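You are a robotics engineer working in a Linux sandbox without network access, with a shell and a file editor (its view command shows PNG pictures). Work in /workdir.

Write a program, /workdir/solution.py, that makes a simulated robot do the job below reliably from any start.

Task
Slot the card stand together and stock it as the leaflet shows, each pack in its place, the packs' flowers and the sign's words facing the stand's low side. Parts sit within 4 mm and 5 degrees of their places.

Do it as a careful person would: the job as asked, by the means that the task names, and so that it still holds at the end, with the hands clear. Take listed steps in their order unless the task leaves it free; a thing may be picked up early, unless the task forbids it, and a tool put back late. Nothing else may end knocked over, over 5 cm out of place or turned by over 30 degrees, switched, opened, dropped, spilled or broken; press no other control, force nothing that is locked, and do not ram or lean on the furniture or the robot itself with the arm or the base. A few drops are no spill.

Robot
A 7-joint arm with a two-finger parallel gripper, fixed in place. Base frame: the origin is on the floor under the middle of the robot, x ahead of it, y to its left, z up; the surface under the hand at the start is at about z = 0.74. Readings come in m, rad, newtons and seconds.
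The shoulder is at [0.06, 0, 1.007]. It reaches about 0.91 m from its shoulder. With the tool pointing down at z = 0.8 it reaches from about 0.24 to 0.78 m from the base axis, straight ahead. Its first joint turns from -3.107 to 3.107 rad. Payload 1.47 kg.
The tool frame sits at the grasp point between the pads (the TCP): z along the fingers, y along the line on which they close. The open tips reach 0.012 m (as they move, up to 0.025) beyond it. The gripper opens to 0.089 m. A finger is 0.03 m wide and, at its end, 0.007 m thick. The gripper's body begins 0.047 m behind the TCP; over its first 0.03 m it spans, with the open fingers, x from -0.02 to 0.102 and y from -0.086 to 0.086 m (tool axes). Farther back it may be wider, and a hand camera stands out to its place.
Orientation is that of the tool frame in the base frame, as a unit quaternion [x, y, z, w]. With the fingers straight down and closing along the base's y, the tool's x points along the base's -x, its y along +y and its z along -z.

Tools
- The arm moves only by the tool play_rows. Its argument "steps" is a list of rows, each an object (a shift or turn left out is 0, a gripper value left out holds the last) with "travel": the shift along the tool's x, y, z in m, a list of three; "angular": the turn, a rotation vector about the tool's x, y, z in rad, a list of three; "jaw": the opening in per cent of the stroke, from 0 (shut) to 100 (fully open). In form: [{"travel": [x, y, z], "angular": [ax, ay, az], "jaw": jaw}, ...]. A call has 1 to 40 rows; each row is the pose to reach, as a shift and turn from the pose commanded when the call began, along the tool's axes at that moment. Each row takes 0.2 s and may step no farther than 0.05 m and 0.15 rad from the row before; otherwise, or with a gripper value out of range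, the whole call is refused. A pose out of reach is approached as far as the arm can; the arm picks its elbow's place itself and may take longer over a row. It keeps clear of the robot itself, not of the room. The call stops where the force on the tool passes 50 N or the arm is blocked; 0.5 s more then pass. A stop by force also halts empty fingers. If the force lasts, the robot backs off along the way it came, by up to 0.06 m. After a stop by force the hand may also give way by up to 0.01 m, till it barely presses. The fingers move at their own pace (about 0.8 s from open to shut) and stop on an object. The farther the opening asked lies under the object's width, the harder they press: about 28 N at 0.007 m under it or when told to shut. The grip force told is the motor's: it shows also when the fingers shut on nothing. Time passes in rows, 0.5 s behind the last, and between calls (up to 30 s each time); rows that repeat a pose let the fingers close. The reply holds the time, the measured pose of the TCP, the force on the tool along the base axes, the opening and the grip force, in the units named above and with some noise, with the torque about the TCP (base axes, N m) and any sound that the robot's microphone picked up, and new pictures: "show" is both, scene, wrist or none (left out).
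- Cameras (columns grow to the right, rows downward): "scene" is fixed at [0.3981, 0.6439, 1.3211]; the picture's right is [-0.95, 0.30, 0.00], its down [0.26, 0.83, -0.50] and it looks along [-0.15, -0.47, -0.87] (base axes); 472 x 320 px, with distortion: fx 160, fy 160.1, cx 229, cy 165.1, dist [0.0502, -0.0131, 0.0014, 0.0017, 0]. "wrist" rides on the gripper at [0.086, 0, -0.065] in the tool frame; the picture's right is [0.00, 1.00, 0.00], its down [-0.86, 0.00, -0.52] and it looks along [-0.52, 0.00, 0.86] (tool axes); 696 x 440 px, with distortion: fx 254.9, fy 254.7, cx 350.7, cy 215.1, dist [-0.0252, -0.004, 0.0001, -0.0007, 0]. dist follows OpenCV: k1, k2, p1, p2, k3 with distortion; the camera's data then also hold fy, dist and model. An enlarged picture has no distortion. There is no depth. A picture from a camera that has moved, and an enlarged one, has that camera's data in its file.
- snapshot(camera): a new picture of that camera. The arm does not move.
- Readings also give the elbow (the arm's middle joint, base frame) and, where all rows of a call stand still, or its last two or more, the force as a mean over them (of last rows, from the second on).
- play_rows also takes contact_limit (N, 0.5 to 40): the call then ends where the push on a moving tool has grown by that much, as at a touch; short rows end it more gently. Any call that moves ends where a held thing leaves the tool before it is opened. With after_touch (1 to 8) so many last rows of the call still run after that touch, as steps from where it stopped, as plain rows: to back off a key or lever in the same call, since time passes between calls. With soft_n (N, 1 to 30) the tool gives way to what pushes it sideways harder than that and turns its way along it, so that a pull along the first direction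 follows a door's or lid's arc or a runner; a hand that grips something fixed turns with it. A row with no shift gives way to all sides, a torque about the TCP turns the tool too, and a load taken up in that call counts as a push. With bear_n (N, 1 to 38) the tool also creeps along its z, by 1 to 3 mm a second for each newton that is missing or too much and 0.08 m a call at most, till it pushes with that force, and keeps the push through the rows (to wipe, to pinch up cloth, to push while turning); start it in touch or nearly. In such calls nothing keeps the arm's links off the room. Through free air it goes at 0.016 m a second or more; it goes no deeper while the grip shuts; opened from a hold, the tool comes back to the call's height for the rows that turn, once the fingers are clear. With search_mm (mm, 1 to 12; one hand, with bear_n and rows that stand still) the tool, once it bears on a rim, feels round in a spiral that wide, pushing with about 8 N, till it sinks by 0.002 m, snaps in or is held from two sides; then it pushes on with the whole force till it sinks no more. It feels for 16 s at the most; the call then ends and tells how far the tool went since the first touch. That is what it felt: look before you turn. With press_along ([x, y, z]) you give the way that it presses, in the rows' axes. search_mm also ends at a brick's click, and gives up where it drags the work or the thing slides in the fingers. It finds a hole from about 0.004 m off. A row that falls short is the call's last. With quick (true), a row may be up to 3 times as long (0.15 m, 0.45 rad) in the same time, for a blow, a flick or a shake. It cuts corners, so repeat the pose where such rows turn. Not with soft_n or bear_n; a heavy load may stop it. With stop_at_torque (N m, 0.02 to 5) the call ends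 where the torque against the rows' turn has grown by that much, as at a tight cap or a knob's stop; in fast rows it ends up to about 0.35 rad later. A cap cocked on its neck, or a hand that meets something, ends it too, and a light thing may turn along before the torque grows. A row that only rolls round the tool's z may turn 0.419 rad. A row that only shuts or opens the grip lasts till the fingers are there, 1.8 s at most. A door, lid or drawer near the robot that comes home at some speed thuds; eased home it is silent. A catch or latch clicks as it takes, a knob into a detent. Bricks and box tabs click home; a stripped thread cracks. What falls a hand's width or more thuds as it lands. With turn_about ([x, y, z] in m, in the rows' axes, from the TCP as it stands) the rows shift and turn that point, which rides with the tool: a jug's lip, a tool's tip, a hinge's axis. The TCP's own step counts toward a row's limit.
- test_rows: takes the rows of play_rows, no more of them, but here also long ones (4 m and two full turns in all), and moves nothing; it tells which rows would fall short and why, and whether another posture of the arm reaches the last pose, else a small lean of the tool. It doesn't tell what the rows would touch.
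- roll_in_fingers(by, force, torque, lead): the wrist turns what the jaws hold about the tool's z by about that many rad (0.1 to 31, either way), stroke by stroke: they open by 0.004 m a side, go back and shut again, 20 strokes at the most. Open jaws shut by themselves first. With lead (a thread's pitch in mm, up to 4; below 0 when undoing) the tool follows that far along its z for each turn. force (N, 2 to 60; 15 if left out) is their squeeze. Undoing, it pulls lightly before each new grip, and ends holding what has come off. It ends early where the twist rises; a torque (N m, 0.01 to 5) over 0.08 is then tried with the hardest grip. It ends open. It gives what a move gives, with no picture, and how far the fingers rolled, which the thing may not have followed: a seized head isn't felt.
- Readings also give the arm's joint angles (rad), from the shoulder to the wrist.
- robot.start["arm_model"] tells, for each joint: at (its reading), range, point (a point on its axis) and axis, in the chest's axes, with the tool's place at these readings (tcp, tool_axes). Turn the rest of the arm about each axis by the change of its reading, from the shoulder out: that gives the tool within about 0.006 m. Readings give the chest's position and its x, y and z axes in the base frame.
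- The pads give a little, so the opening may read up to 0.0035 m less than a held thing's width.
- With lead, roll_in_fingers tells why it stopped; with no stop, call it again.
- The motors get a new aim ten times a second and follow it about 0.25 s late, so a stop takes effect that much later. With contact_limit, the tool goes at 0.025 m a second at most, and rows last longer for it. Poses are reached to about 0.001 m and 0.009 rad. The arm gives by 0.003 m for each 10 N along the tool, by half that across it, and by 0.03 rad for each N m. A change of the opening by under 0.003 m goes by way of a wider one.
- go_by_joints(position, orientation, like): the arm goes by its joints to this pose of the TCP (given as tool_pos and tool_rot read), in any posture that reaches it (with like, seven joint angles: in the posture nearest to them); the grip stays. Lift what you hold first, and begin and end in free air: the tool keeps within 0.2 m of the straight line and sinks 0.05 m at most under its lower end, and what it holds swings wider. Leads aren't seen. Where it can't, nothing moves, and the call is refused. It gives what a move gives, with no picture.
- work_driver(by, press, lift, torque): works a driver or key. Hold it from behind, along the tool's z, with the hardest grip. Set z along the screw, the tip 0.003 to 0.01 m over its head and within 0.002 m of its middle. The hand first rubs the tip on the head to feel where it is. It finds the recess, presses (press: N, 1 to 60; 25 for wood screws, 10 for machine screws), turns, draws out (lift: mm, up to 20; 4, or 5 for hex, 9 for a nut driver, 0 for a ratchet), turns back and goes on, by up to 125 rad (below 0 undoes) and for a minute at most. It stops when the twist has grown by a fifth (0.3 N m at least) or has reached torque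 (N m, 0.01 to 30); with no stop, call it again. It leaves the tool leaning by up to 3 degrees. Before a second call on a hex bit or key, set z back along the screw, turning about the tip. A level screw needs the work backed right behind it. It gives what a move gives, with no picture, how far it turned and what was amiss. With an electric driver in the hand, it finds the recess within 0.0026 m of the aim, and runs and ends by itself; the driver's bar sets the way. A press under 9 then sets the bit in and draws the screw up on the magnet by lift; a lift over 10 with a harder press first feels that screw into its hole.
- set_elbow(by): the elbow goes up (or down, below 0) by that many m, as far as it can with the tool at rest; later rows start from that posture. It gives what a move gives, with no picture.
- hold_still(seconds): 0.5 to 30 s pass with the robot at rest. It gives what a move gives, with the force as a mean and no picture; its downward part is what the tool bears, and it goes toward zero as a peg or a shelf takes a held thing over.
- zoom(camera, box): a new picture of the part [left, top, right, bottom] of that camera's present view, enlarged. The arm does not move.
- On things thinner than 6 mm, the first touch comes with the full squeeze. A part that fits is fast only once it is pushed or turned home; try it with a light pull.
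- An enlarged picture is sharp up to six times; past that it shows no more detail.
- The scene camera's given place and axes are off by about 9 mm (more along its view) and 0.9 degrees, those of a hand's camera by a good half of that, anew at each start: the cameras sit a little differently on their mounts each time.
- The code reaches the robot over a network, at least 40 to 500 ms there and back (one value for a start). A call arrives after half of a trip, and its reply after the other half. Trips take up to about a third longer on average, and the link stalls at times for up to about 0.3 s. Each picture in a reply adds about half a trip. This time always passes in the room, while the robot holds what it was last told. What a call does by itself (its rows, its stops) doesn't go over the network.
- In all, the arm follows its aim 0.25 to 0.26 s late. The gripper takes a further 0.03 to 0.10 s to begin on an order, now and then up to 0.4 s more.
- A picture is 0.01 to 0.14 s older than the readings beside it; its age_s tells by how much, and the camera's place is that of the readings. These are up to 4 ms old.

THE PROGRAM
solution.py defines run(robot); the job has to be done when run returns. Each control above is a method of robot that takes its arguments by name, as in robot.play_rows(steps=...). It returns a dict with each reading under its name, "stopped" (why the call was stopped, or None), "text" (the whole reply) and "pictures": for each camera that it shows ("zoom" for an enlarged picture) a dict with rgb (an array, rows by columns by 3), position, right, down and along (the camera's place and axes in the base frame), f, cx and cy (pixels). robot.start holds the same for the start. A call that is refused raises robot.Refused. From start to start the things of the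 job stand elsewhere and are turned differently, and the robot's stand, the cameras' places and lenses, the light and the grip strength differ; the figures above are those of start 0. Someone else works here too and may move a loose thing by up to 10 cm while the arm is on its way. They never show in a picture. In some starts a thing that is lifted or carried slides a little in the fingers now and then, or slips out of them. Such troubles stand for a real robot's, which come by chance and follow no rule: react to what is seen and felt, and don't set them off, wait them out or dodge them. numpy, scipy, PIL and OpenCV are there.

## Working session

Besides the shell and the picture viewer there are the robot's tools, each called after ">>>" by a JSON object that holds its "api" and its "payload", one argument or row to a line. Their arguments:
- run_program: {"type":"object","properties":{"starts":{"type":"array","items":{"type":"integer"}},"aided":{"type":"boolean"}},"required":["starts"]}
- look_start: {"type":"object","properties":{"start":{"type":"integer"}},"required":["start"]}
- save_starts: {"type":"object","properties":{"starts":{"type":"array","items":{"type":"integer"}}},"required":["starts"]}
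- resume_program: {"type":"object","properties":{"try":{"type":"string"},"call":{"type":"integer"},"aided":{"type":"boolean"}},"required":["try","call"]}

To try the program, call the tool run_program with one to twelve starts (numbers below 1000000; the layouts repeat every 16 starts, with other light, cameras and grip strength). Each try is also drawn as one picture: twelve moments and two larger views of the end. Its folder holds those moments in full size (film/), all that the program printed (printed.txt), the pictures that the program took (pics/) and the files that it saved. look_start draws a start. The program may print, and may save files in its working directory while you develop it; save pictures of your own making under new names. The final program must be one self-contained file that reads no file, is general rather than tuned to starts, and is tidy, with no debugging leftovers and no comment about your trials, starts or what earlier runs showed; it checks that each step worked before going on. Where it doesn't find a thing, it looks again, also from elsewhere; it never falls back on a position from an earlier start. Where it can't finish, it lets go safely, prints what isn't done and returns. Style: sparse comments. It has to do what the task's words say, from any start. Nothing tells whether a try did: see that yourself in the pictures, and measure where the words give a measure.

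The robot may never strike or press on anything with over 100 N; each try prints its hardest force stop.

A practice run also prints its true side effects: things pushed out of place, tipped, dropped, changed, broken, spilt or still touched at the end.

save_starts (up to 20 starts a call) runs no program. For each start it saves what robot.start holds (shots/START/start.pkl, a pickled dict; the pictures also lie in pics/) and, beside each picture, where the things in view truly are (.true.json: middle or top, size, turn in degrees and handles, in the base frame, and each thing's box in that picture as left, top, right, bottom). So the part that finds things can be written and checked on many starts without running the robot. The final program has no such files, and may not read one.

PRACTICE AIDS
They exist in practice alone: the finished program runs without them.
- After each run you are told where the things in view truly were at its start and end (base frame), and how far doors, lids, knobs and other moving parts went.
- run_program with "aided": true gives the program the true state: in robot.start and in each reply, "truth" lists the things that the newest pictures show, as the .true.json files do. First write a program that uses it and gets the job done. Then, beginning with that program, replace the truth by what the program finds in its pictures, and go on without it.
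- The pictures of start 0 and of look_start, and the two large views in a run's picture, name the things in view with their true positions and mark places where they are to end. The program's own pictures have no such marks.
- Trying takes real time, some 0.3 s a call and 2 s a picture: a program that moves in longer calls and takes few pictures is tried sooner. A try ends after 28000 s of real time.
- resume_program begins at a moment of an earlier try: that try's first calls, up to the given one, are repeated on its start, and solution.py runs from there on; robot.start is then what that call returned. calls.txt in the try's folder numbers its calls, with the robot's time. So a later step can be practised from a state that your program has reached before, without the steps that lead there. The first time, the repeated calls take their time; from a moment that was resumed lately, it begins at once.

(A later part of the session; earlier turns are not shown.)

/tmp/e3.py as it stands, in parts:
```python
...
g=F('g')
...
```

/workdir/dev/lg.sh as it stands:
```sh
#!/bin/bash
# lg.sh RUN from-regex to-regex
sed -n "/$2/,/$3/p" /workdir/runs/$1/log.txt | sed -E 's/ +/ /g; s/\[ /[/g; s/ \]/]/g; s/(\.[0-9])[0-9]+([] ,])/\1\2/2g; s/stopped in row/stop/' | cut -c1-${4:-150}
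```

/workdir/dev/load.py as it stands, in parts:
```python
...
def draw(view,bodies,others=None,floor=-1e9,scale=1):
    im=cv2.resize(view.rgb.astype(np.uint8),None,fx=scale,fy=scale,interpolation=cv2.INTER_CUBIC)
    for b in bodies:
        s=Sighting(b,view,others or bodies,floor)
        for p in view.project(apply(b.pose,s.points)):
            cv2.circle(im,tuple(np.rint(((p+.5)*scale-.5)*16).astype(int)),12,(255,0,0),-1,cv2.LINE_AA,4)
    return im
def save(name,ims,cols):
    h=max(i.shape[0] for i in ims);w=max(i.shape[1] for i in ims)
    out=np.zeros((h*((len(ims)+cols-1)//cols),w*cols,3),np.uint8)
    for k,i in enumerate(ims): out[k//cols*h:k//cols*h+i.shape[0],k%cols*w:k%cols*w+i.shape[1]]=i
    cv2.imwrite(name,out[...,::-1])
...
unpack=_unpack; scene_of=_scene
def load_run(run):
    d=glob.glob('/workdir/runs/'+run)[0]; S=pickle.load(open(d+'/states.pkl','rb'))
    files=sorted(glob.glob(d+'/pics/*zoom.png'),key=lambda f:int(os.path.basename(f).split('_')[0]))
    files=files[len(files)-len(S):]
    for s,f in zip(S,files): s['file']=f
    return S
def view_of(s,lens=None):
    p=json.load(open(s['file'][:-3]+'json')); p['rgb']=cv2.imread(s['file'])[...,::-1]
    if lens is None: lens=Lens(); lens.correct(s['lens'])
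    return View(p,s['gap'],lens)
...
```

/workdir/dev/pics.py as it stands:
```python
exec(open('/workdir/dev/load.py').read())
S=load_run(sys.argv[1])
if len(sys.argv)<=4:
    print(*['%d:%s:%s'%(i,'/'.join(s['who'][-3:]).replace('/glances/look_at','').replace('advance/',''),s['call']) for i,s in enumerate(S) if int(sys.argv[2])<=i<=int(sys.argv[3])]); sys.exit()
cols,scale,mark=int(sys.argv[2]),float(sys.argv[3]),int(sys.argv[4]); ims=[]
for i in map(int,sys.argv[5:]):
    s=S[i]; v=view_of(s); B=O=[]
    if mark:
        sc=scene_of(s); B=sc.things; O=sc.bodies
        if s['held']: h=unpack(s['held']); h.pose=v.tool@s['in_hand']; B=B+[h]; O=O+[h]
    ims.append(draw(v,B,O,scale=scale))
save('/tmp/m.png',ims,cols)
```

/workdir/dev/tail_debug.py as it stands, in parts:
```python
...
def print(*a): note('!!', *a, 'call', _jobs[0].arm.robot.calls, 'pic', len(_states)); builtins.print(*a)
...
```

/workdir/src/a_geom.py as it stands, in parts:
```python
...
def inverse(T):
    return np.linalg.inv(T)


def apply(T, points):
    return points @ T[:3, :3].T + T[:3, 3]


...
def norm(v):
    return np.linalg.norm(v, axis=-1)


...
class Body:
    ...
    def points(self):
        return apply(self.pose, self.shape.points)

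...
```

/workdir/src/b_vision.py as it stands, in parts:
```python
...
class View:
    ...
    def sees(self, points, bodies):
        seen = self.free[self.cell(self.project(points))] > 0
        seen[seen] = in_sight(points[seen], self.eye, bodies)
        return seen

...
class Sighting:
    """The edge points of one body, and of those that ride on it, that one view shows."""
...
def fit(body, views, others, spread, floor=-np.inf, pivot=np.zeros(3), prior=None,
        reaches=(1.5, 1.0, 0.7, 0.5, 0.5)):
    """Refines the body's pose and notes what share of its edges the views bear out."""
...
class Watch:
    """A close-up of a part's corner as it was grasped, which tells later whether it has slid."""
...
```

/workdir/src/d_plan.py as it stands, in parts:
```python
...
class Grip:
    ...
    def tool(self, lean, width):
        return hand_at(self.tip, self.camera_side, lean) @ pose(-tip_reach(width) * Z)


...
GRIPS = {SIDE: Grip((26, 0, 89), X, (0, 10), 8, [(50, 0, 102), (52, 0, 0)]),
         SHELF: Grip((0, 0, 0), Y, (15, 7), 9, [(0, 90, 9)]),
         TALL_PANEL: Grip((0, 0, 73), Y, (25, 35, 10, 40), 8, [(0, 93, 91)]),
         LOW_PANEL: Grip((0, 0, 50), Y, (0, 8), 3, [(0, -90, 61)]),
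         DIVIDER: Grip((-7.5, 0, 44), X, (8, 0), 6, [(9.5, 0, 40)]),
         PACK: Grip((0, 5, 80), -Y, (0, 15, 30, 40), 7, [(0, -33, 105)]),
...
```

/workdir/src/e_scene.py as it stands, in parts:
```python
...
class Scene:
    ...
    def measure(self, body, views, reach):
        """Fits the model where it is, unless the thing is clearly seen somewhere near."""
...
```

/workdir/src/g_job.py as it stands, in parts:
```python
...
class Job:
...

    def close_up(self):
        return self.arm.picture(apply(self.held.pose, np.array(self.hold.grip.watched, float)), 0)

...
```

```bash
cd /workdir && python3 dev/pics.py 019_start11 3 0.66 1 56 57 58 63 70 72; dev/lg.sh 019_start11 "^back shelf" "zzzz" 130 | grep -v hues | tail -22
```

```text
 foot 0.94 [-0.1 -0.0 -0.1] [0.0 -0. -0.0]
 spot [109.55 -3.1 -1.5] [0. 0. 0.0]
 TRUE SLIP stand shelf [0.46 -0.9 -3.5] 1
 in hand 0.93 [-0.3 -0.5 -3.5] [-0.7 0.0 -0.1]
 set [0.7 -0.24 -0.1] [0.0 0.2 -0.0] [0.1, -0.1, 0.6]
 seen 0.97 [84.8 -3.2 -105.9] [-0.0 -0.5 0.0]
 seen 0.96 [84.4 -3.2 -105.6] [0.0 0.1 0.1]
orient shelf [0.972, 0.9, 0.9, 0.9]
 hold True 20.6 34.6 [-0. -6.6 28.12] [-119.2 -119.2 -15.7] lean 15
 gap 20.6 20.6 [0.7, 1.4, 0.1] [0.9 1.37 0.0] [-0.0 0.4 0.1]
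 group 0.55
!! back shelf: the fingers did not close on it as planned call 295 pic 102
 foot 0.92 [-0.9 -0.2 0.0] [-0. -0. -0.0]
 seen 0.84 [85.9 -2.7 -106.2] [0.1 0.0 0.4]
 seen 0.97 [87.0 -2.6 -105.4] [0.2 -0.5 -0.1]
orient shelf [0.982, 0.9, 0.9, 0.9]
 hold True 20.6 28.6 [-0. -6.6 28.12] [-119.2 -119.2 -15.7] lean 15
 gap 20.6 20.6 [-0.2, -0.9, -0.1] [-0.41 0.6 -0.5] [-0.0 0.0 0.]
 group 0.7
!! back shelf: it has slid in the fingers call 312 pic 108
!! Stopped: the back shelf could not be put in its place. call 312 pic 108
!! Not done: back shelf, front tall panel, middle tall panel, back tall panel, low panel, front divider, middle divider, back divi
```

View /tmp/m.png

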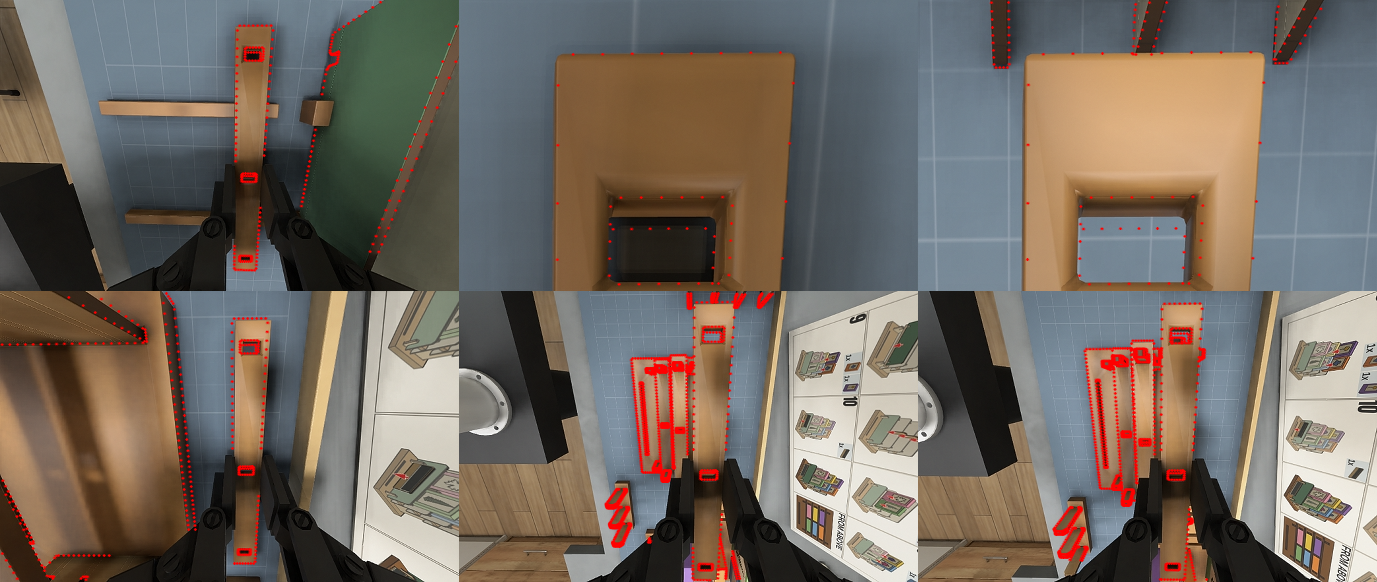

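```bash
cd /workdir && for r in runs/019_start* runs/015_start16 runs/015_start6; do [ -f $r/log.txt ] || continue; echo "== $r carries $(grep -c ' gap' $r/log.txt)"; grep -E -B1 "!!.*(slid|slipped)" $r/log.txt | grep -v '^--' | sed -E 's/ +/ /g; s/\[ /[/g; s/(\.[0-9])[0-9]+/\1/g; s/in the fingers|out of the fingers|it has|TRUE SLIP [a-z ]*//g' | cut -c1-60 | paste - -; done; grep -l -i "left the tool" runs/*/*.txt; grep -h -o "clock.\{10\}\|'stopped': '[^']*left the tool[^']*'.*" runs/019_start10/replies.txt | grep -B1 left
```

```text
== runs/019_start1 carries 14
 group 0.9	!! right side:  slid  call 80 pic 29
 [2.7 0.1 -7.4] 3	!! right side:  slid  call 102 pic 35
 group 0.8	!! back divider: it slipped  call 336 pic 127
== runs/019_start10 carries 7
 [1.8 -0.1 -7.4] 3	!! left side:  slid  call 60 pic 21
 group 0.8	!! right side:  slid  call 108 pic 36
 group 0.8	!! back shelf: it slipped  call 196 pic 69
== runs/019_start11 carries 12
 group 0.9	!! back shelf:  slid  call 154 pic 59
 group 0.6	!! back shelf:  slid  call 249 pic 90
 [-0.1 -0.1 -2.9] 1	!! back shelf:  slid  call 273 pic 97
 group 0.7	!! back shelf:  slid  call 312 pic 108
== runs/019_start12 carries 26
 group 0.8	!! low panel:  slid  call 238 pic 91
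 group 0.9	!! low panel:  slid  call 259 pic 97
 group 0.8	!! low panel:  slid  call 280 pic 103
 group 0.9	!! low panel:  slid  call 301 pic 109
 group 0.9	!! sign:  slid  call 559 pic 204
== runs/019_start2 carries 23
 [0.0 -0.2 -4.5 ] 3	!! right side:  slid  call 82 pic 29
 [0.8 0.1 -14.7] 0	!! middle tall panel:  slid  call 217 pic 82
 [0.4 0.7 -5.2] 1	!! blue pack:  slid  call 437 pic 162
 group 0.8	!! blue pack: it slipped  call 458 pic 168
== runs/019_start3 carries 24
 down 28.0 28 [0.3, 0.3, -0.2] None	!! low panel:  slid  call 236 pic 94
 group 0.9	!! sign:  slid  call 480 pic 183
== runs/019_start4 carries 24
 down 20.8 21 [0.2, 0.1, 0.5] None	!! left side:  slid  call 65 pic 23
 down 38.3 38 [0.3, -0.3, 0.4] None	!! front shelf:  slid  call 192 pic 67
 [-0.7 1.2 -5.8] 1	!! pink pack:  slid  call 440 pic 164
 [0.5 0.6 -5.1] 0	!! green pack:  slid  call 489 pic 180
 group 0.8	!! sign: it slipped  call 634 pic 234
== runs/019_start5 carries 20
 down 49.6 50 [0.7, -0.2, 0.3] None	!! front divider:  slid  call 256 pic 101
== runs/019_start6 carries 0
== runs/019_start7 carries 26
 [0.7 0.0 -4.3] 1	!! green pack:  slid  call 371 pic 142
 group 0.7	!! purple pack:  slid  call 466 pic 177
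 group 0.7	!! purple pack:  slid  call 490 pic 184
 group 0.7	!! purple pack:  slid  call 518 pic 193
 group 0.7	!! purple pack:  slid  call 546 pic 202
 group 0.7	!! orange pack:  slid  call 590 pic 218
== runs/019_start8 carries 0
== runs/019_start9 carries 0
== runs/015_start16 carries 32
 [-0.3 0.0 -2.8 ] 0	!! front shelf:  slid  call 111 pic 40
 [-0.1 0.1 -2.8] 1	!! middle divider:  slid  call 383 pic 138
 [0.0 1.1 -4.4] 2	!! yellow pack:  slid  call 492 pic 177
 [0.7 0.9 1.9] 1	!! blue pack:  slid  call 548 pic 195
 down [-0.0 -0.0 4.5] [-0.2 0.2 -0.3] [0.4, -1.1, 0.1] stopp	!! purple pack:  slid  call 603 pic 215
== runs/015_start6 carries 11
runs/012_start3/log.txt
runs/012_start3/printed.txt
runs/012_start3/replies.txt
runs/019_start1/replies.txt
runs/019_start10/replies.txt
runs/019_start2/replies.txt
runs/019_start4/replies.txt
clock': 415.7, 
'stopped': 'stopped in row 9: the held thing left the tool; the commanded pose is now the measured one'} ['heard: thud']
```

```bash
cd /workdir && cat > dev/pairs.py <<'EOF'
exec(open('/workdir/dev/load.py').read())
ims=[]
for a in sys.argv[1:]:
    run,i=a.split(':'); S=load_run(run if '_' in run else '019_start'+run); i=int(i)
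    j=max(k for k in range(i) if S[k]['who'][-2:]==['pick','close_up'])
    for k in (j,i):
        s=S[k]; v=view_of(s); h=unpack(s['held']); h.pose=v.tool@S[j]['in_hand']
        im=draw(v,[h],scale=0.46); cv2.putText(im,'%s:%d'%(run,k),(3,14),0,.5,(255,255,0)); ims.append(im)
save('/tmp/m.png',ims,4)
EOF
python3 dev/pairs.py 12:90 3:93 7:176 7:217 4:22 4:66 5:100 3:182 12:203 1:28 10:35 1:34
```

```text
(no output)
```

View /tmp/m.png

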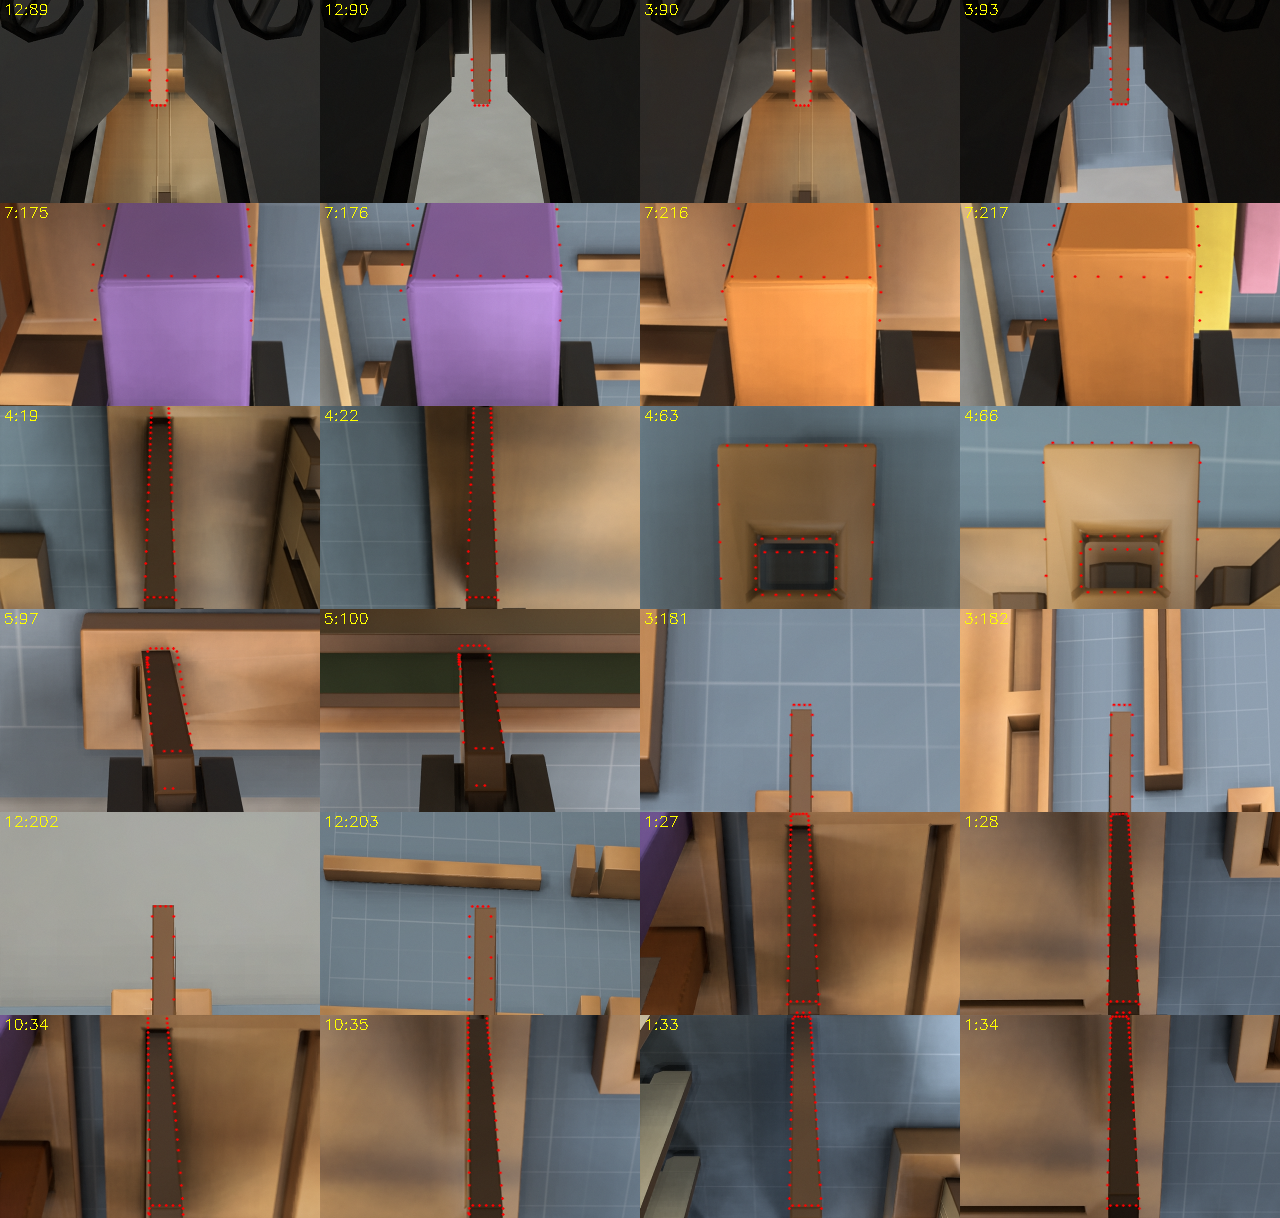

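```bash
cd /workdir && cat > dev/watch_test.py <<'EOF'
exec(open('/workdir/dev/load.py').read())
note=lambda *a:None
def measures(self,view,others,W=1.0):
    sighting, T = copy(self.sighting), view.tool @ self.in_hand
    m0,_,_,h0=sighting.measure(sighting.view.tool@self.in_hand,W)
    sighting.view = view
    misfit, weights, slopes, _ = sighting.measure(T, W)
    watched = (h0>.9) & (sighting.weights==1) & view.sees(apply(T, sighting.points), others)
    drift = (misfit - m0) / norm(slopes[:, :3])
    across = watched & (abs(sighting.tangents @ self.axis) > 0.9)
    d=np.where(weights>0,abs(drift),9)[across]
    outward = drift * np.sign(slopes[:, :3] @ self.axis * (sighting.points @ self.axis))
    flanks = [watched & ~across & (weights > 0) & (side * sighting.points @ self.axis > 0.49 * self.width) for side in (1, -1)]
    f=sum(np.median(outward[flank]) for flank in flanks) if min(flank.sum() for flank in flanks)>3 else np.nan
    return across.sum(), np.quantile(d,.4) if len(d)>2 else np.nan, f
R={}
for run in sorted(glob.glob('runs/019*/states.pkl')+glob.glob('runs/015*/states.pkl')+glob.glob('runs/02*/states.pkl')):
    run=run.split('/')[1]
    try: S=load_run(run); S[-1]['file']
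    except Exception: continue
    for i,s in enumerate(S):
        if s['who'][-1]!='close_up': continue
        v=view_of(s); sc=scene_of(s); h=unpack(s['held']); g=GRIPS[h.shape]
        if s['who'][-2]=='pick':
            ih=s['in_hand']; h.pose=v.tool@ih; w0=np.array(g.watched[0],float)
            if inverse(ih)[:3,0]@g.camera_side<0: w0=w0*(1,-1,1)
            fit(h,[v],sc.bodies,(1,1,1,.003,.003,.01),pivot=w0); w=Watch(h,v,sc.bodies,g.axis)
        else:
            T=v.tool@ih; m=apply(T,h.shape.middle)
            t=min(s['truth'] or [dict(centre=[0,0,0])],key=lambda t:norm(np.array(t['centre'])*1000-m)); off=norm(np.array(t['centre'])*1000-m+np.mean(s['biases'],0)[:3])
            R.setdefault(h.shape.name,[]).append((run[1:3]+'_'+run[9:],i,off if off<25 else np.nan,*measures(w,v,sc.bodies)))
for k,L in R.items():
    A=np.array([l[2:] for l in L]); print(k,len(L),'n',np.quantile(A[:,1],[0,.1,.5]),'drift',np.nanquantile(A[:,2],[.5,.8]),'flank',np.nanquantile(A[:,3],[.15,.5,.9]))
    print('   ',*['%s:%d t%.0f d%.1f f%.2f |'%(l[0],l[1],l[2],l[4],l[5]) for l in L if l[2]>2.5 or l[4]>.5 or abs(l[5])>.2])
EOF
python3 -W ignore dev/watch_test.py
```

```text
side 72 n [0. 1. 5.] drift [0.01 0.02] flank [-0.18 -0.02  0.25]
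    15_0:26 t1 d0.0 f-0.20 | 15_0:28 t1 d0.0 f-0.33 | 15_16:20 t0 d0.0 f0.46 | 15_16:30 t1 d0.0 f0.33 | 15_4:22 t1 d0.0 f-0.46 | 19_1:22 t1 d0.0 f0.27 | 19_1:28 t1 dnan f-0.23 | 19_1:34 t8 d0.4 f0.17 | 19_10:20 t8 d9.0 f-0.30 | 19_10:35 t1 d0.0 f-0.54 | 19_2:22 t1 d0.0 f0.78 | 19_2:28 t5 d0.8 f-0.02 | 19_3:30 t1 d0.0 f0.24 | 19_4:22 t0 d0.0 f-0.28 | 19_4:30 t1 d0.0 f-0.42 | 19_4:41 tnan dnan f0.61 | 19_4:45 tnan dnan f0.51 | 19_4:47 tnan dnan f0.25 | 19_4:49 tnan dnan f0.52 |
shelf 122 n [8. 8. 8.] drift [0.02 0.03] flank [-0.03  0.07  0.19]
    15_16:39 t3 d0.5 f-0.40 | 19_11:48 t1 d0.0 f0.27 | 19_11:50 t1 d0.0 f0.27 | 19_11:52 t1 d0.0 f0.25 | 19_11:58 t0 d0.0 f0.33 | 19_11:69 t0 d0.0 f0.25 | 19_11:71 t1 d0.0 f0.26 | 19_11:79 t1 d0.0 f0.31 | 19_11:81 t1 d0.0 f0.21 | 19_11:89 t1 d0.0 f0.34 | 19_11:96 t3 d0.7 f-0.47 | 19_11:107 t1 d0.0 f0.34 | 19_2:52 t2 d0.4 f-0.25 | 19_4:64 t1 d0.3 f-0.22 | 19_4:66 t1 d0.3 f-0.20 | 19_4:75 t0 d0.0 f0.21 |
tall panel 68 n [4. 4. 4.] drift [0.01 0.02] flank [-0.01  0.    0.02]
    19_1:78 t0 d0.0 f0.65 | 19_2:81 t15 d2.6 f-0.52 | 19_3:74 t1 d0.0 f0.37 |
low panel 26 n [1. 2. 4.] drift [0.03 0.05] flank [0.04 0.22 0.27]
    19_12:96 t0 d0.0 f0.25 | 19_12:102 t1 d0.0 f0.22 | 19_12:108 t1 d0.0 f0.27 | 19_3:91 t1 d0.0 f0.24 | 19_3:93 t1 d0.0 f0.37 | 19_3:99 t1 d0.0 f0.25 | 19_3:101 t1 d0.0 f0.25 |
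divider 62 n [2.  2.  6.5] drift [0.02 0.04] flank [-0.11 -0.06  0.  ]
    15_16:137 t3 d0.6 f-0.06 | 19_2:112 t1 d0.0 f-0.20 | 19_2:114 t1 dnan f-0.22 | 19_2:130 t0 d0.0 f-0.22 | 19_5:100 t1 dnan f0.21 |
pack 112 n [5. 5. 7.] drift [0.01 0.03] flank [-0.08  0.    0.11]
    15_16:176 t4 d9.0 f-0.32 | 15_16:194 t2 d0.9 f-0.03 | 15_16:214 tnan d9.0 f-0.04 | 19_2:161 t5 d0.5 f-1.03 | 19_3:142 t1 d0.0 f-0.30 | 19_4:163 t6 d9.0 f-0.55 | 19_4:179 t5 d9.0 f-0.11 | 19_4:188 t0 d0.0 f-0.27 | 19_7:141 t4 d9.0 fnan | 19_7:150 t1 d0.0 f-0.26 | 19_7:176 tnan d0.0 f-0.32 | 19_7:183 tnan d9.0 f-0.69 | 19_7:192 tnan d9.0 f-0.04 | 19_7:201 tnan d9.0 f0.30 | 19_7:217 tnan d9.0 fnan |
sign 15 n [4. 4. 4.] drift [0.03 0.11] flank [-0.01 -0.    0.06]
   
```

```bash
cd /workdir && cat > dev/watch_test.py <<'EOF'
exec(open('/workdir/dev/load.py').read())
note=lambda *a:None
def drifts(h,v0,o0,v,others,axis,W=1.0):
    sg=Sighting(h,v0,o0); ih=inverse(v0.tool)@h.pose
    m0,_,s0,h0=sg.measure(h.pose,W); sg.view=v; T=v.tool@ih
    m,w,s,_=sg.measure(T,W)
    use=(h0>.9)&(sg.weights==1)&v.sees(apply(T,sg.points),others)&(abs(sg.tangents@axis)>.9)
    d=np.where(w>0,m/norm(s[:,:3])-m0/norm(s0[:,:3]),9)
    keys=np.round(sg.points[:,axis==0]).astype(int); out={}
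    for k in np.unique(keys[use],axis=0):
        e=use&(keys==k).all(1)
        if e.sum()>1: out[tuple(k)]=np.median(abs(d[e]))
    return out
R={}
for run in sorted(glob.glob('runs/019*/states.pkl')+glob.glob('runs/015*/states.pkl')+glob.glob('runs/02*/states.pkl')):
    run=run.split('/')[1]
    try: S=load_run(run); S[-1]['file']
    except Exception: continue
    for i,s in enumerate(S):
        if s['who'][-2:]==['pick','close_up']:
            v0=view_of(S[i-1]); sc0=scene_of(s); h=unpack(s['held']); g=GRIPS[h.shape]; h.pose=v0.tool@s['in_hand']
            fit(h,[v0],sc0.bodies,(1,1,1,.005,.005,.01),pivot=np.array(g.tip,float)); first=True
        elif s['who'][-1]=='align' and first:
            first=False
            R.setdefault(h.shape.name,[]).append(drifts(h,v0,sc0.bodies,view_of(s),scene_of(s).bodies,g.axis))
for k,L in R.items():
    print(k,len(L))
    for e in sorted({e for d in L for e in d}):
        a=np.array([d[e] for d in L if e in d]); print('   ',e,len(a),np.quantile(a,[.5,.8,.95]))
EOF
python3 -W ignore dev/watch_test.py; python3 dev/pairs.py 7:183 7:192 7:201 4:163;  dev/lg.sh 019_start7 "^purple" "^orange" 130 | grep -E "in hand|gap|set|!!"
```

```text
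side 29
    (23, 135) 27 [0.07 0.13 0.24]
    (29, 135) 21 [0.19 0.26 0.34]
    (31, 133) 9 [0.46 0.53 0.57]
    (35, 102) 3 [9. 9. 9.]
    (43, 102) 16 [0.12 0.23 0.31]
    (50, 102) 14 [0.04 0.07 0.13]
    (51, 102) 5 [0.07 0.09 0.14]
    (52, 0) 7 [0.29 0.42 0.46]
    (52, 100) 16 [0.34 0.65 0.84]
    (52, 101) 1 [0.09 0.09 0.09]
shelf 40
    (-98, 9) 20 [0.1  0.18 0.23]
    (98, 9) 40 [0.13 0.19 0.26]
tall panel 37
    (95, 91) 37 [0.04 0.07 0.1 ]
    (100, 86) 37 [0.1  0.13 0.18]
low panel 11
    (-95, 61) 7 [0.16 0.3  0.31]
    (95, 61) 6 [0.06 0.32 0.33]
    (100, 56) 8 [0.02 0.03 0.05]
divider 33
    (-10, 54) 2 [0.04 0.07 0.08]
    (-9, 54) 3 [0.06 0.08 0.1 ]
    (-6, 58) 6 [0.09 0.09 0.12]
    (-5, 58) 5 [0.05 0.11 0.15]
    (5, 58) 9 [0.21 0.22 0.27]
    (6, 58) 11 [0.19 0.28 0.37]
    (9, 9) 9 [0.27 0.33 0.36]
    (9, 54) 10 [0.37 0.42 0.5 ]
    (10, 9) 11 [0.17 0.37 0.6 ]
    (10, 54) 9 [0.05 0.13 0.35]
pack 51
    (-37, 0) 9 [0.31 0.38 0.47]
    (-37, 105) 51 [0.12 0.24 0.36]
    (37, 105) 49 [0.14 0.21 0.3 ]
sign 5
    (-63, 45) 4 [0.03 0.07 0.1 ]
 gap 17.8 18.0 [-0.6, 0.1, -0.2] [-0.7 1.35 0.0] [0.2 -0.2 -0.0]
!! purple pack: it has slid in the fingers call 466 pic 177
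 in hand 0.86 [0.3 4.6 -4.5] [1.6 -0.3 0.3]
 set [-0.78 -0.3 -1.4] [0.0 0.0 -0.] [-0.4, -0.3, -0.4]
 gap 17.4 18.0 [0.4, 0.9, -0.1] [0.67 0.4 0.1] [-0.1 0.0 -0.1]
!! purple pack: it has slid in the fingers call 490 pic 184
 in hand 0.85 [0.3 4.4 -7.6] [2.2 -0.2 0.2]
 set [1.49 0.1 -1.2] [0.2 -0.0 -0.1] [-0.6, 0.5, 0.4]
 gap 17.5 18.0 [-0.9, 0.0, 0.6] [0.01 -0.2 0.2] [0.1 0.1 0.2]
!! purple pack: it has slid in the fingers call 518 pic 193
 in hand 0.83 [0.0 7.4 -10.3] [3.7 -0.0 0.2]
 set [0.12 -0.6 -2.1] [0.0 -0.0 0.1] [0.6, -0.1, -0.1]
 gap 17.7 18.0 [-0.1, 0.5, 0.3] [-0.6 -0.13 -0.2] [0.2 -0.4 0.1]
!! purple pack: it has slid in the fingers call 546 pic 202
 in hand 0.85 [0.8 6.5 -9.3] [2.8 -0.5 0.1]
 set [-1.03 0.2 -1.8] [0.1 0.1 -0.0] [-0.2, 0.1, 0.0]
 gap 17.8 18.0 [-1.2, -0.3, 0.5] [0.83 -0.2 -0.7] [0.0 -0.0 -0.3]
```

View /tmp/m.png

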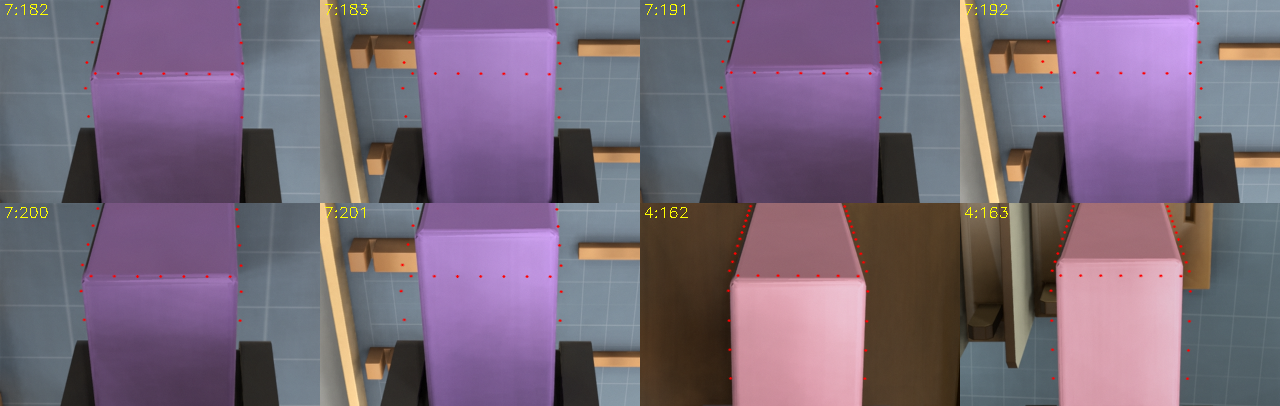

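```bash
cd /workdir && for r in runs/019_start*; do echo -n "$r: "; grep -E "^  foot 0\.([0-7]|8 )" $r/log.txt | awk '{printf "%s ", $2}'; echo -n " look: ";  grep -E "^  look 0\.([0-7]|8 |8[0-5])" $r/log.txt | awk '{printf "%s ", $2}'; echo; done; dev/lg.sh 019_start3 "^sign" "zzzz" 110 | grep -v -E "hues|foot"; dev/lg.sh 019_start12 "^sign" "zzzz" 110 | grep -v -E "hues|foot" | head -40
```

```text
runs/019_start1:  look: 
runs/019_start10:  look: 0.85 
runs/019_start11: 0.74 0.75  look: 
runs/019_start12: 0.8 0.76  look: 0.8 0.81 0.82 
runs/019_start2:  look: 0.84 0.84 
runs/019_start3:  look: 0.83 0.81 0.82 0.8 0.8 
runs/019_start4: 0.0  look: 0.82 0.82 0.85 0.77 0.74 
runs/019_start5: 0.79  look: 0.85 0.83 0.77 
runs/019_start6:  look: 
runs/019_start7: 0.71  look: 0.85 0.78 0.75 0.81 0.79 
runs/019_start8:  look: 
runs/019_start9:  look: 
sign 928.5 call 468
 hold True 4.0 18.0 [-0. 70.1 51.19] [104.0 -104.0 37.8] lean 41
 look 0.8 [-0.46 0.0 0.0] [0.0 -0.0 0.0]
 gap 4.0 4.0 [-1.2, 0.2, 0.1] [0.25 0.7 -0.6] [0.3 0.1 -0.0]
 group 0.93
!! sign: it has slid in the fingers call 480 pic 183
 spot [124.4 279.55 1.1] [0. 0. 179.9]
 stuck 66.5
 stuck 63.7
 down 62.7 -3 [0.7, -0.3, 0.0] stop
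 set [-10.26 -0.6 63.0] [-0.1 2.1 -0.0] [0.7, -0.3, 0.0]
 seen 0.96 [203.1 277.8 12.6] [2.1 0.5 179.4]
 seen 0.79 [202.1 278.5 16.9] [-0.5 0.5 179.7]
 seen 0.8 [201.94 277.1 16.8] [-0.1 0.0 179.7]
 seen 0.8 [202.04 278.3 16.6] [-0.4 1.0 179.8]
orient sign [0.932, 1.0, 0.9, 0.9]
 hold True 4.0 18.0 [-0. -70.1 51.19] [-104.0 -104.0 -37.8] lean 39
 gap 17.7 4.0 [-0.2, -0.2, 0.0] [13.62 8.4 -17.6] [-1.5 -0. -1.4]
!! sign: the fingers did not close on it as planned call 510 pic 188
 seen 0.84 [201.2 278.1 16.5] [-0.3 0.8 -0.4]
 seen 0.75 [202.0 278.2 16.7] [-0.1 -0.3 -0.3]
 seen 0.8 [201.53 278.2 16.6] [-0.0 0.2 -0.3]
 seen 0.79 [201.4 278.2 16.7] [-0.1 0.4 -0.3]
orient sign [1.072, 0.7, 0.8, 0.8]
 hold True 4.0 18.0 [-0. -70.1 51.19] [-104.0 -104.0 -37.8] lean 40
 gap 18.2 4.0 [0.0, 0.2, -0.3] [13.1 8.37 -14.5] [-1.5 0.3 -1.0]
!! sign: the fingers did not close on it as planned call 530 pic 193
 seen 0.94 [202.1 277.7 16.3] [0.9 0.7 -0.0]
 seen 0.81 [202.2 278.1 16.5] [-0.0 0.4 -0.5]
 seen 0.83 [202.0 278.2 17.4] [-0.0 0.2 -0.4]
 seen 0.82 [202.4 278.1 16.8] [-0.1 -0.1 -0.3]
orient sign [1.143, 0.9, 0.9, 0.9]
 hold True 4.0 18.0 [-0. -70.1 51.19] [-104.0 -104.0 -37.8] lean 40
 gap 17.6 4.0 [-0.7, 0.0, -0.1] [17.13 12.6 -20.9] [-2.6 0.1 -1.5]
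!! sign: the fingers did not close on it as planned call 550 pic 198
 seen 0.91 [202.2 278.2 16.4] [0.8 0.8 0.0]
 seen 0.76 [202.7 278.4 16.8] [-0.2 -0.2 -0.3]
 seen 0.79 [202.3 278.6 16.3] [-0.4 -0.0 -0.2]
 seen 0.8 [202.44 278.6 16.3] [-0.5 -0.1 -0.2]
orient sign [1.091, 0.7, 0.9, 0.9]
 hold True 4.0 18.0 [-0. -70.1 51.19] [-104.0 -104.0 -37.8] lean 39
 gap 17.5 4.0 [0.4, 0.0, 0.0] [13.36 10.1 -16.3] [-1.8 0.3 -1.2]
!! sign: the fingers did not close on it as planned call 569 pic 203
 seen 0.6 [213.53 284.9 18.2] [-3.3 -21.4 -0.7]
 seen 0.41 [211.1 278.3 13.7] [2.2 -16.4 0.4]
 seen 0.42 [213.0 276.7 13.0] [0.1 -18.0 -0.2]
 stray 0.8 [132.98 278.0 22.2] [-128.5 1.4 123.8]
 seen 0.89 [203.0 278.8 17.1] [-134.9 -0.2 116.1]
 seen 0.81 [201.7 276.8 19.9] [-132.0 1.5 120.2]
 seen 0.6 [201.99 278.5 19.2] [-127.2 1.8 125.4]
 seen 0.7 [202.33 277.1 18.4] [-130.2 0.4 121.9]
 stray 0.69 [80.6 -149.4 16.3] [68.0 -70.2 70.3]
 stray 0.66 [75.6 -157.2 16.9] [70.1 69.4 -68.5]
 stray 0.63 [-61.1 -334.1 -5.1] [15.0 -0.1 -179.3]
 seen 0.63 [149.5 -149.4 14.0] [68.2 -70.3 70.3]
 seen 0.68 [149.6 -150.0 16.0] [70.1 -70.9 68.7]
 seen 0.72 [149.5 -150.0 16.1] [70.3 -70.9 68.6]
 seen 0.59 [149.5 -150.0 15.7] [70.9 -71.9 68.7]
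 seen 0.68 [132.4 -155.5 23.6] [70.2 70.8 -69.7]
 seen 0.45 [144.4 -157.0 14.1] [70.2 69.7 -68.8]
 seen 0.53 [131.3 -156.8 13.9] [70.9 70.3 -68.4]
 seen 0.48 [149.5 -157.3 15.8] [69.8 69.3 -69.2]
 seen 0.61 [-0.9 -340.8 -4.2] [-15.3 -2.5 -178.8]
 seen 0.56 [-0.0 -328.6 -3.6] [-5.8 -0.4 -179.9]
 seen 0.48 [-1.2 -331.7 -5.8] [-5.6 0.3 -179.6]
 seen 0.43 [-3.9 -347.7 -28.7] [-16.0 0.2 179.2]
 stray 0.83 [132.9 277.1 22.5] [-130.3 3.1 122.9]
 seen 0.77 [201.8 277.4 19.9] [-130.9 4.0 122.5]
 seen 0.76 [201.9 276.9 19.6] [-130.6 1.8 122.0]
 seen 0.67 [201.8 276.8 19.8] [-129.9 2.2 123.0]
 seen 0.68 [201.8 276.8 19.6] [-130.0 2.1 122.6]
 stray 0.78 [132.9 277.4 22.5] [-130.8 3.4 122.4]
 seen 0.8 [201.86 277.0 19.8] [-130.8 1.7 121.7]
 seen 0.59 [201.8 276.9 19.7] [-130.4 2.1 122.3]
 seen 0.64 [201.8 277.0 19.7] [-131.0 2.1 121.7]
 seen 0.7 [201.83 276.9 19.6] [-130.6 2.1 122.0]
!! sign: it was not found call 739 pic 264
!! Stopped: the sign could not be put in its place. call 739 pic 264
!! Not done: sign. call 740 pic 264
sign 1292.2 call 547
 hold True 4.0 18.0 [-0. -70.1 51.19] [-104.0 -104.0 -37.8] lean 39
 look 0.93 [-0.0 -0.9 -0.0] [-0. -0.0 0.1]
 gap 4.0 4.0 [1.0, 0.2, 0.5] [-0.44 -0.3 -0.3] [0.1 0.0 0.3]
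 group 0.93
!! sign: it has slid in the fingers call 559 pic 204
 spot [124.01 279.1 1.3] [0. 0. -0.1]
 stuck 65.0
 down 63.9 -3 [0.5, 0.0, -0.4] stop
 set [10.5 -0.23 63.5] [-0.3 -2.3 0.0] [0.5, 0.0, -0.4]
 seen 0.97 [204.2 273.9 12.7] [-0.0 1.2 -1.7]
 seen 0.65 [202.6 274.7 16.4] [0.9 0.7 -1.1]
 seen 0.81 [202.7 274.3 16.7] [-0.4 -0.1 -1.4]
 seen 0.79 [202.9 274.2 16.7] [-0.6 -0.3 -1.3]
orient sign [0.806, 1.1, 0.9, 0.9]
 hold True 4.0 18.0 [-0. 70.1 51.19] [104.0 -104.0 37.8] lean 40
 gap 18.1 4.0 [0.6, 0.4, 0.3] [4.9 4.79 -7.6] [-0.4 -0.4 -0.8]
!! sign: the fingers did not close on it as planned call 589 pic 209
 seen 0.84 [202.7 274.6 16.6] [1.0 0.2 178.2]
 seen 0.85 [202.9 274.6 16.6] [0.6 0.3 178.3]
 seen 0.8 [202.74 274.6 16.4] [0.7 0.2 178.3]
 seen 0.83 [202.8 274.5 16.5] [0.4 0.5 178.2]
orient sign [1.123, 0.8, 0.9, 0.9]
 hold True 4.0 18.0 [-0. 70.1 51.19] [104.0 -104.0 37.8] lean 40
 gap 3.9 4.0 [-0.1, 0.4, 0.4] [3.21 3.5 -5.4] [-0.6 -0.1 -0.4]
 group 0.55
!! sign: the fingers did not close on it as planned call 612 pic 215
 seen 0.46 [197.7 273.1 8.4] [-0.3 0.7 179.4]
 seen 0.35 [209.6 267.8 15.0] [-33.5 1.0 176.4]
 seen 0.4 [205.98 268.7 -7.5] [-1.3 0.6 178.3]
 stray 0.77 [78.1 -201.1 16.8] [-69.5 69.6 69.1]
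 stray 0.66 [80.3 -148.5 16.6] [68.7 -71.0 69.4]
 seen 0.54 [147.3 -201.6 14.9] [-69.5 69.7 68.8]
 seen 0.58 [147.0 -202.1 13.8] [-69.3 69.4 68.9]
 seen 0.49 [146.9 -201.3 14.2] [-69.6 69.6 69.2]
 seen 0.54 [146.9 -201.4 15.] [-69.9 69.4 68.8]
 seen 0.45 [149.8 -148.6 14.3] [68.8 -71.1 69.2]
 seen 0.44 [149.8 -148.6 14.3] [68.9 -71.1 69.2]
 seen 0.47 [149.9 -148.6 14.4] [68.7 -71.3 69.1]
 seen 0.46 [149.9 -148.5 14.3] [68.7 -71.2 69.1]
```

```bash
cd /workdir && sed -n 483,488p runs/019_start3/replies.txt | cut -c1-520; sed -n 505,508p runs/019_start3/replies.txt | cut -c1-520; python3 -c "
import pickle; s=pickle.load(open('/workdir/shots/3/start.pkl','rb')); print(s['arm_model'])"; python3 dev/pics.py 019_start3 2 0.7 1 184 185
```

```text
483 play_rows ['set_down', 'travel'] 27 {'clock': 968.1, 'tool_pos': [0.3161, 0.6255, 0.9472], 'force': [-0.4, 0.7, 0.4], 'finger_gap': 0.004, 'grip_force': 25.3, 'joint angles': [0.106, 1.175, 1.426, 1.566, -0.738, 0.855, -0.709], 'stopped': None} []
484 play_rows ['set_down', 'travel'] 5 {'clock': 970.3, 'tool_pos': [0.3179, 0.6417, 0.8895], 'force': [-0.3, -0.4, 0.2], 'finger_gap': 0.004, 'grip_force': 25.7, 'joint angles': [0.25, 1.321, 1.386, 1.34, -0.705, 1.007, -1.009], 'stopped': None} []
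485 play_rows ['recover', 'set_down'] 1 {'clock': 971.3, 'tool_pos': [0.3181, 0.6419, 0.8896], 'force': [0.3, 0.7, -1.5], 'finger_gap': 0.004, 'grip_force': 26.2, 'joint angles': [0.26, 1.321, 1.386, 1.319, -0.698, 1.028, -1.018], 'stopped': None} []
486 play_rows ['set_down', 'lower'] 40 {'clock': 976.9, 'tool_pos': [0.3224, 0.6505, 0.8702], 'force': [-0.4, 0.0, -0.2], 'finger_gap': 0.004, 'grip_force': 25.5, 'joint angles': [0.262, 1.365, 1.374, 1.332, -0.742, 0.956, -1.035], 'stopped': 'stopped in row 24: the arm was blocked (forearm on something outside); the commanded pose is now the measured one'} []
487 play_rows ['set_down', 'lower'] 40 {'clock': 983.0, 'tool_pos': [0.3256, 0.6521, 0.8674], 'force': [0.3, -0.2, 0.7], 'finger_gap': 0.004, 'grip_force': 25.4, 'joint angles': [0.276, 1.36, 1.358, 1.309, -0.728, 0.962, -1.052], 'stopped': 'stopped in row 27: the arm was blocked (forearm on something outside); the commanded pose is now the measured one'} []
488 play_rows ['set_down', 'lower'] 40 {'clock': 988.9, 'tool_pos': [0.3248, 0.6503, 0.8664], 'force': [0.7, -0.3, 0.0], 'finger_gap': 0.004, 'grip_force': 25.5, 'joint angles': [0.272, 1.349, 1.349, 1.321, -0.714, 0.955, -1.056], 'stopped': 'stopped in row 26: the arm was blocked (forearm on something outside); the commanded pose is now the measured one'} []
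505 zoom ['glances', 'look_at', '_new_picture', 'picture'] 0 {'clock': None, 'tool_pos': None, 'force': None, 'finger_gap': None, 'grip_force': None, 'joint angles': None, 'stopped': None} []
506 play_rows ['pick', 'travel'] 22 {'clock': 1027.5, 'tool_pos': [0.3252, 0.6485, 0.9871], 'force': [-0.6, 0.0, 0.6], 'finger_gap': 0.0177, 'grip_force': 0.0, 'joint angles': [0.679, 0.756, 0.52, 1.161, 0.349, 1.126, -1.447], 'stopped': None} []
507 play_rows ['advance', 'pick'] 26 {'clock': 1033.5, 'tool_pos': [0.3237, 0.6494, 0.8664], 'force': [-0.9, 0.0, 0.3], 'finger_gap': 0.0177, 'grip_force': 0.0, 'joint angles': [0.667, 0.871, 0.525, 1.321, 0.358, 0.89, -1.571], 'stopped': None} []
508 play_rows ['advance', 'pick'] 11 {'clock': 1036.6, 'tool_pos': [0.3318, 0.6551, 0.8441], 'force': [-0.2, -0.2, 0.0], 'finger_gap': 0.0177, 'grip_force': 0.1, 'joint angles': [0.693, 0.916, 0.49, 1.297, 0.38, 0.846, -1.634], 'stopped': None} []
{'at': [1.23761, 0.01937, 0.03962, 1.89892, -0.00087, 1.22313, -1.86401], 'range': [[-3.05433, 3.05433], [-2.02458, 2.05949], [-3.05433, 3.05433], [-0.05236, 3.15905], [-3.05433, 3.05433], [-1.65806, 3.10669], [-3.05433, 3.05433]], 'point': [[0.06, 0.0, 0.0], [0.06, 0.0, 0.0], [0.0619, 0.0054, 0.2929], [0.077, 0.0556, 0.2919], [0.1778, 0.3892, 0.2481], [0.1778, 0.3892, 0.2481], [0.1998, 0.4619, 0.1511]], 'axis': [[0.0, 0.0, 1.0], [-0.945, 0.327, 0.0], [0.0064, 0.0184, 0.9998], [-0.9572, 0.2893, 0.0008], [0.2717, 0.9001, -0.3406], [-0.9573, 0.289, -0.0001], [0.0001, 0.0, -1.0]], 'slides': [False, False, False, False, False, False, False], 'tcp': [0.1998, 0.4619, 0.0013], 'tool_axes': [[-1.0, 0.0, -0.0001], [0.0, 1.0, 0.0], [0.0001, 0.0, -1.0]]}
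```

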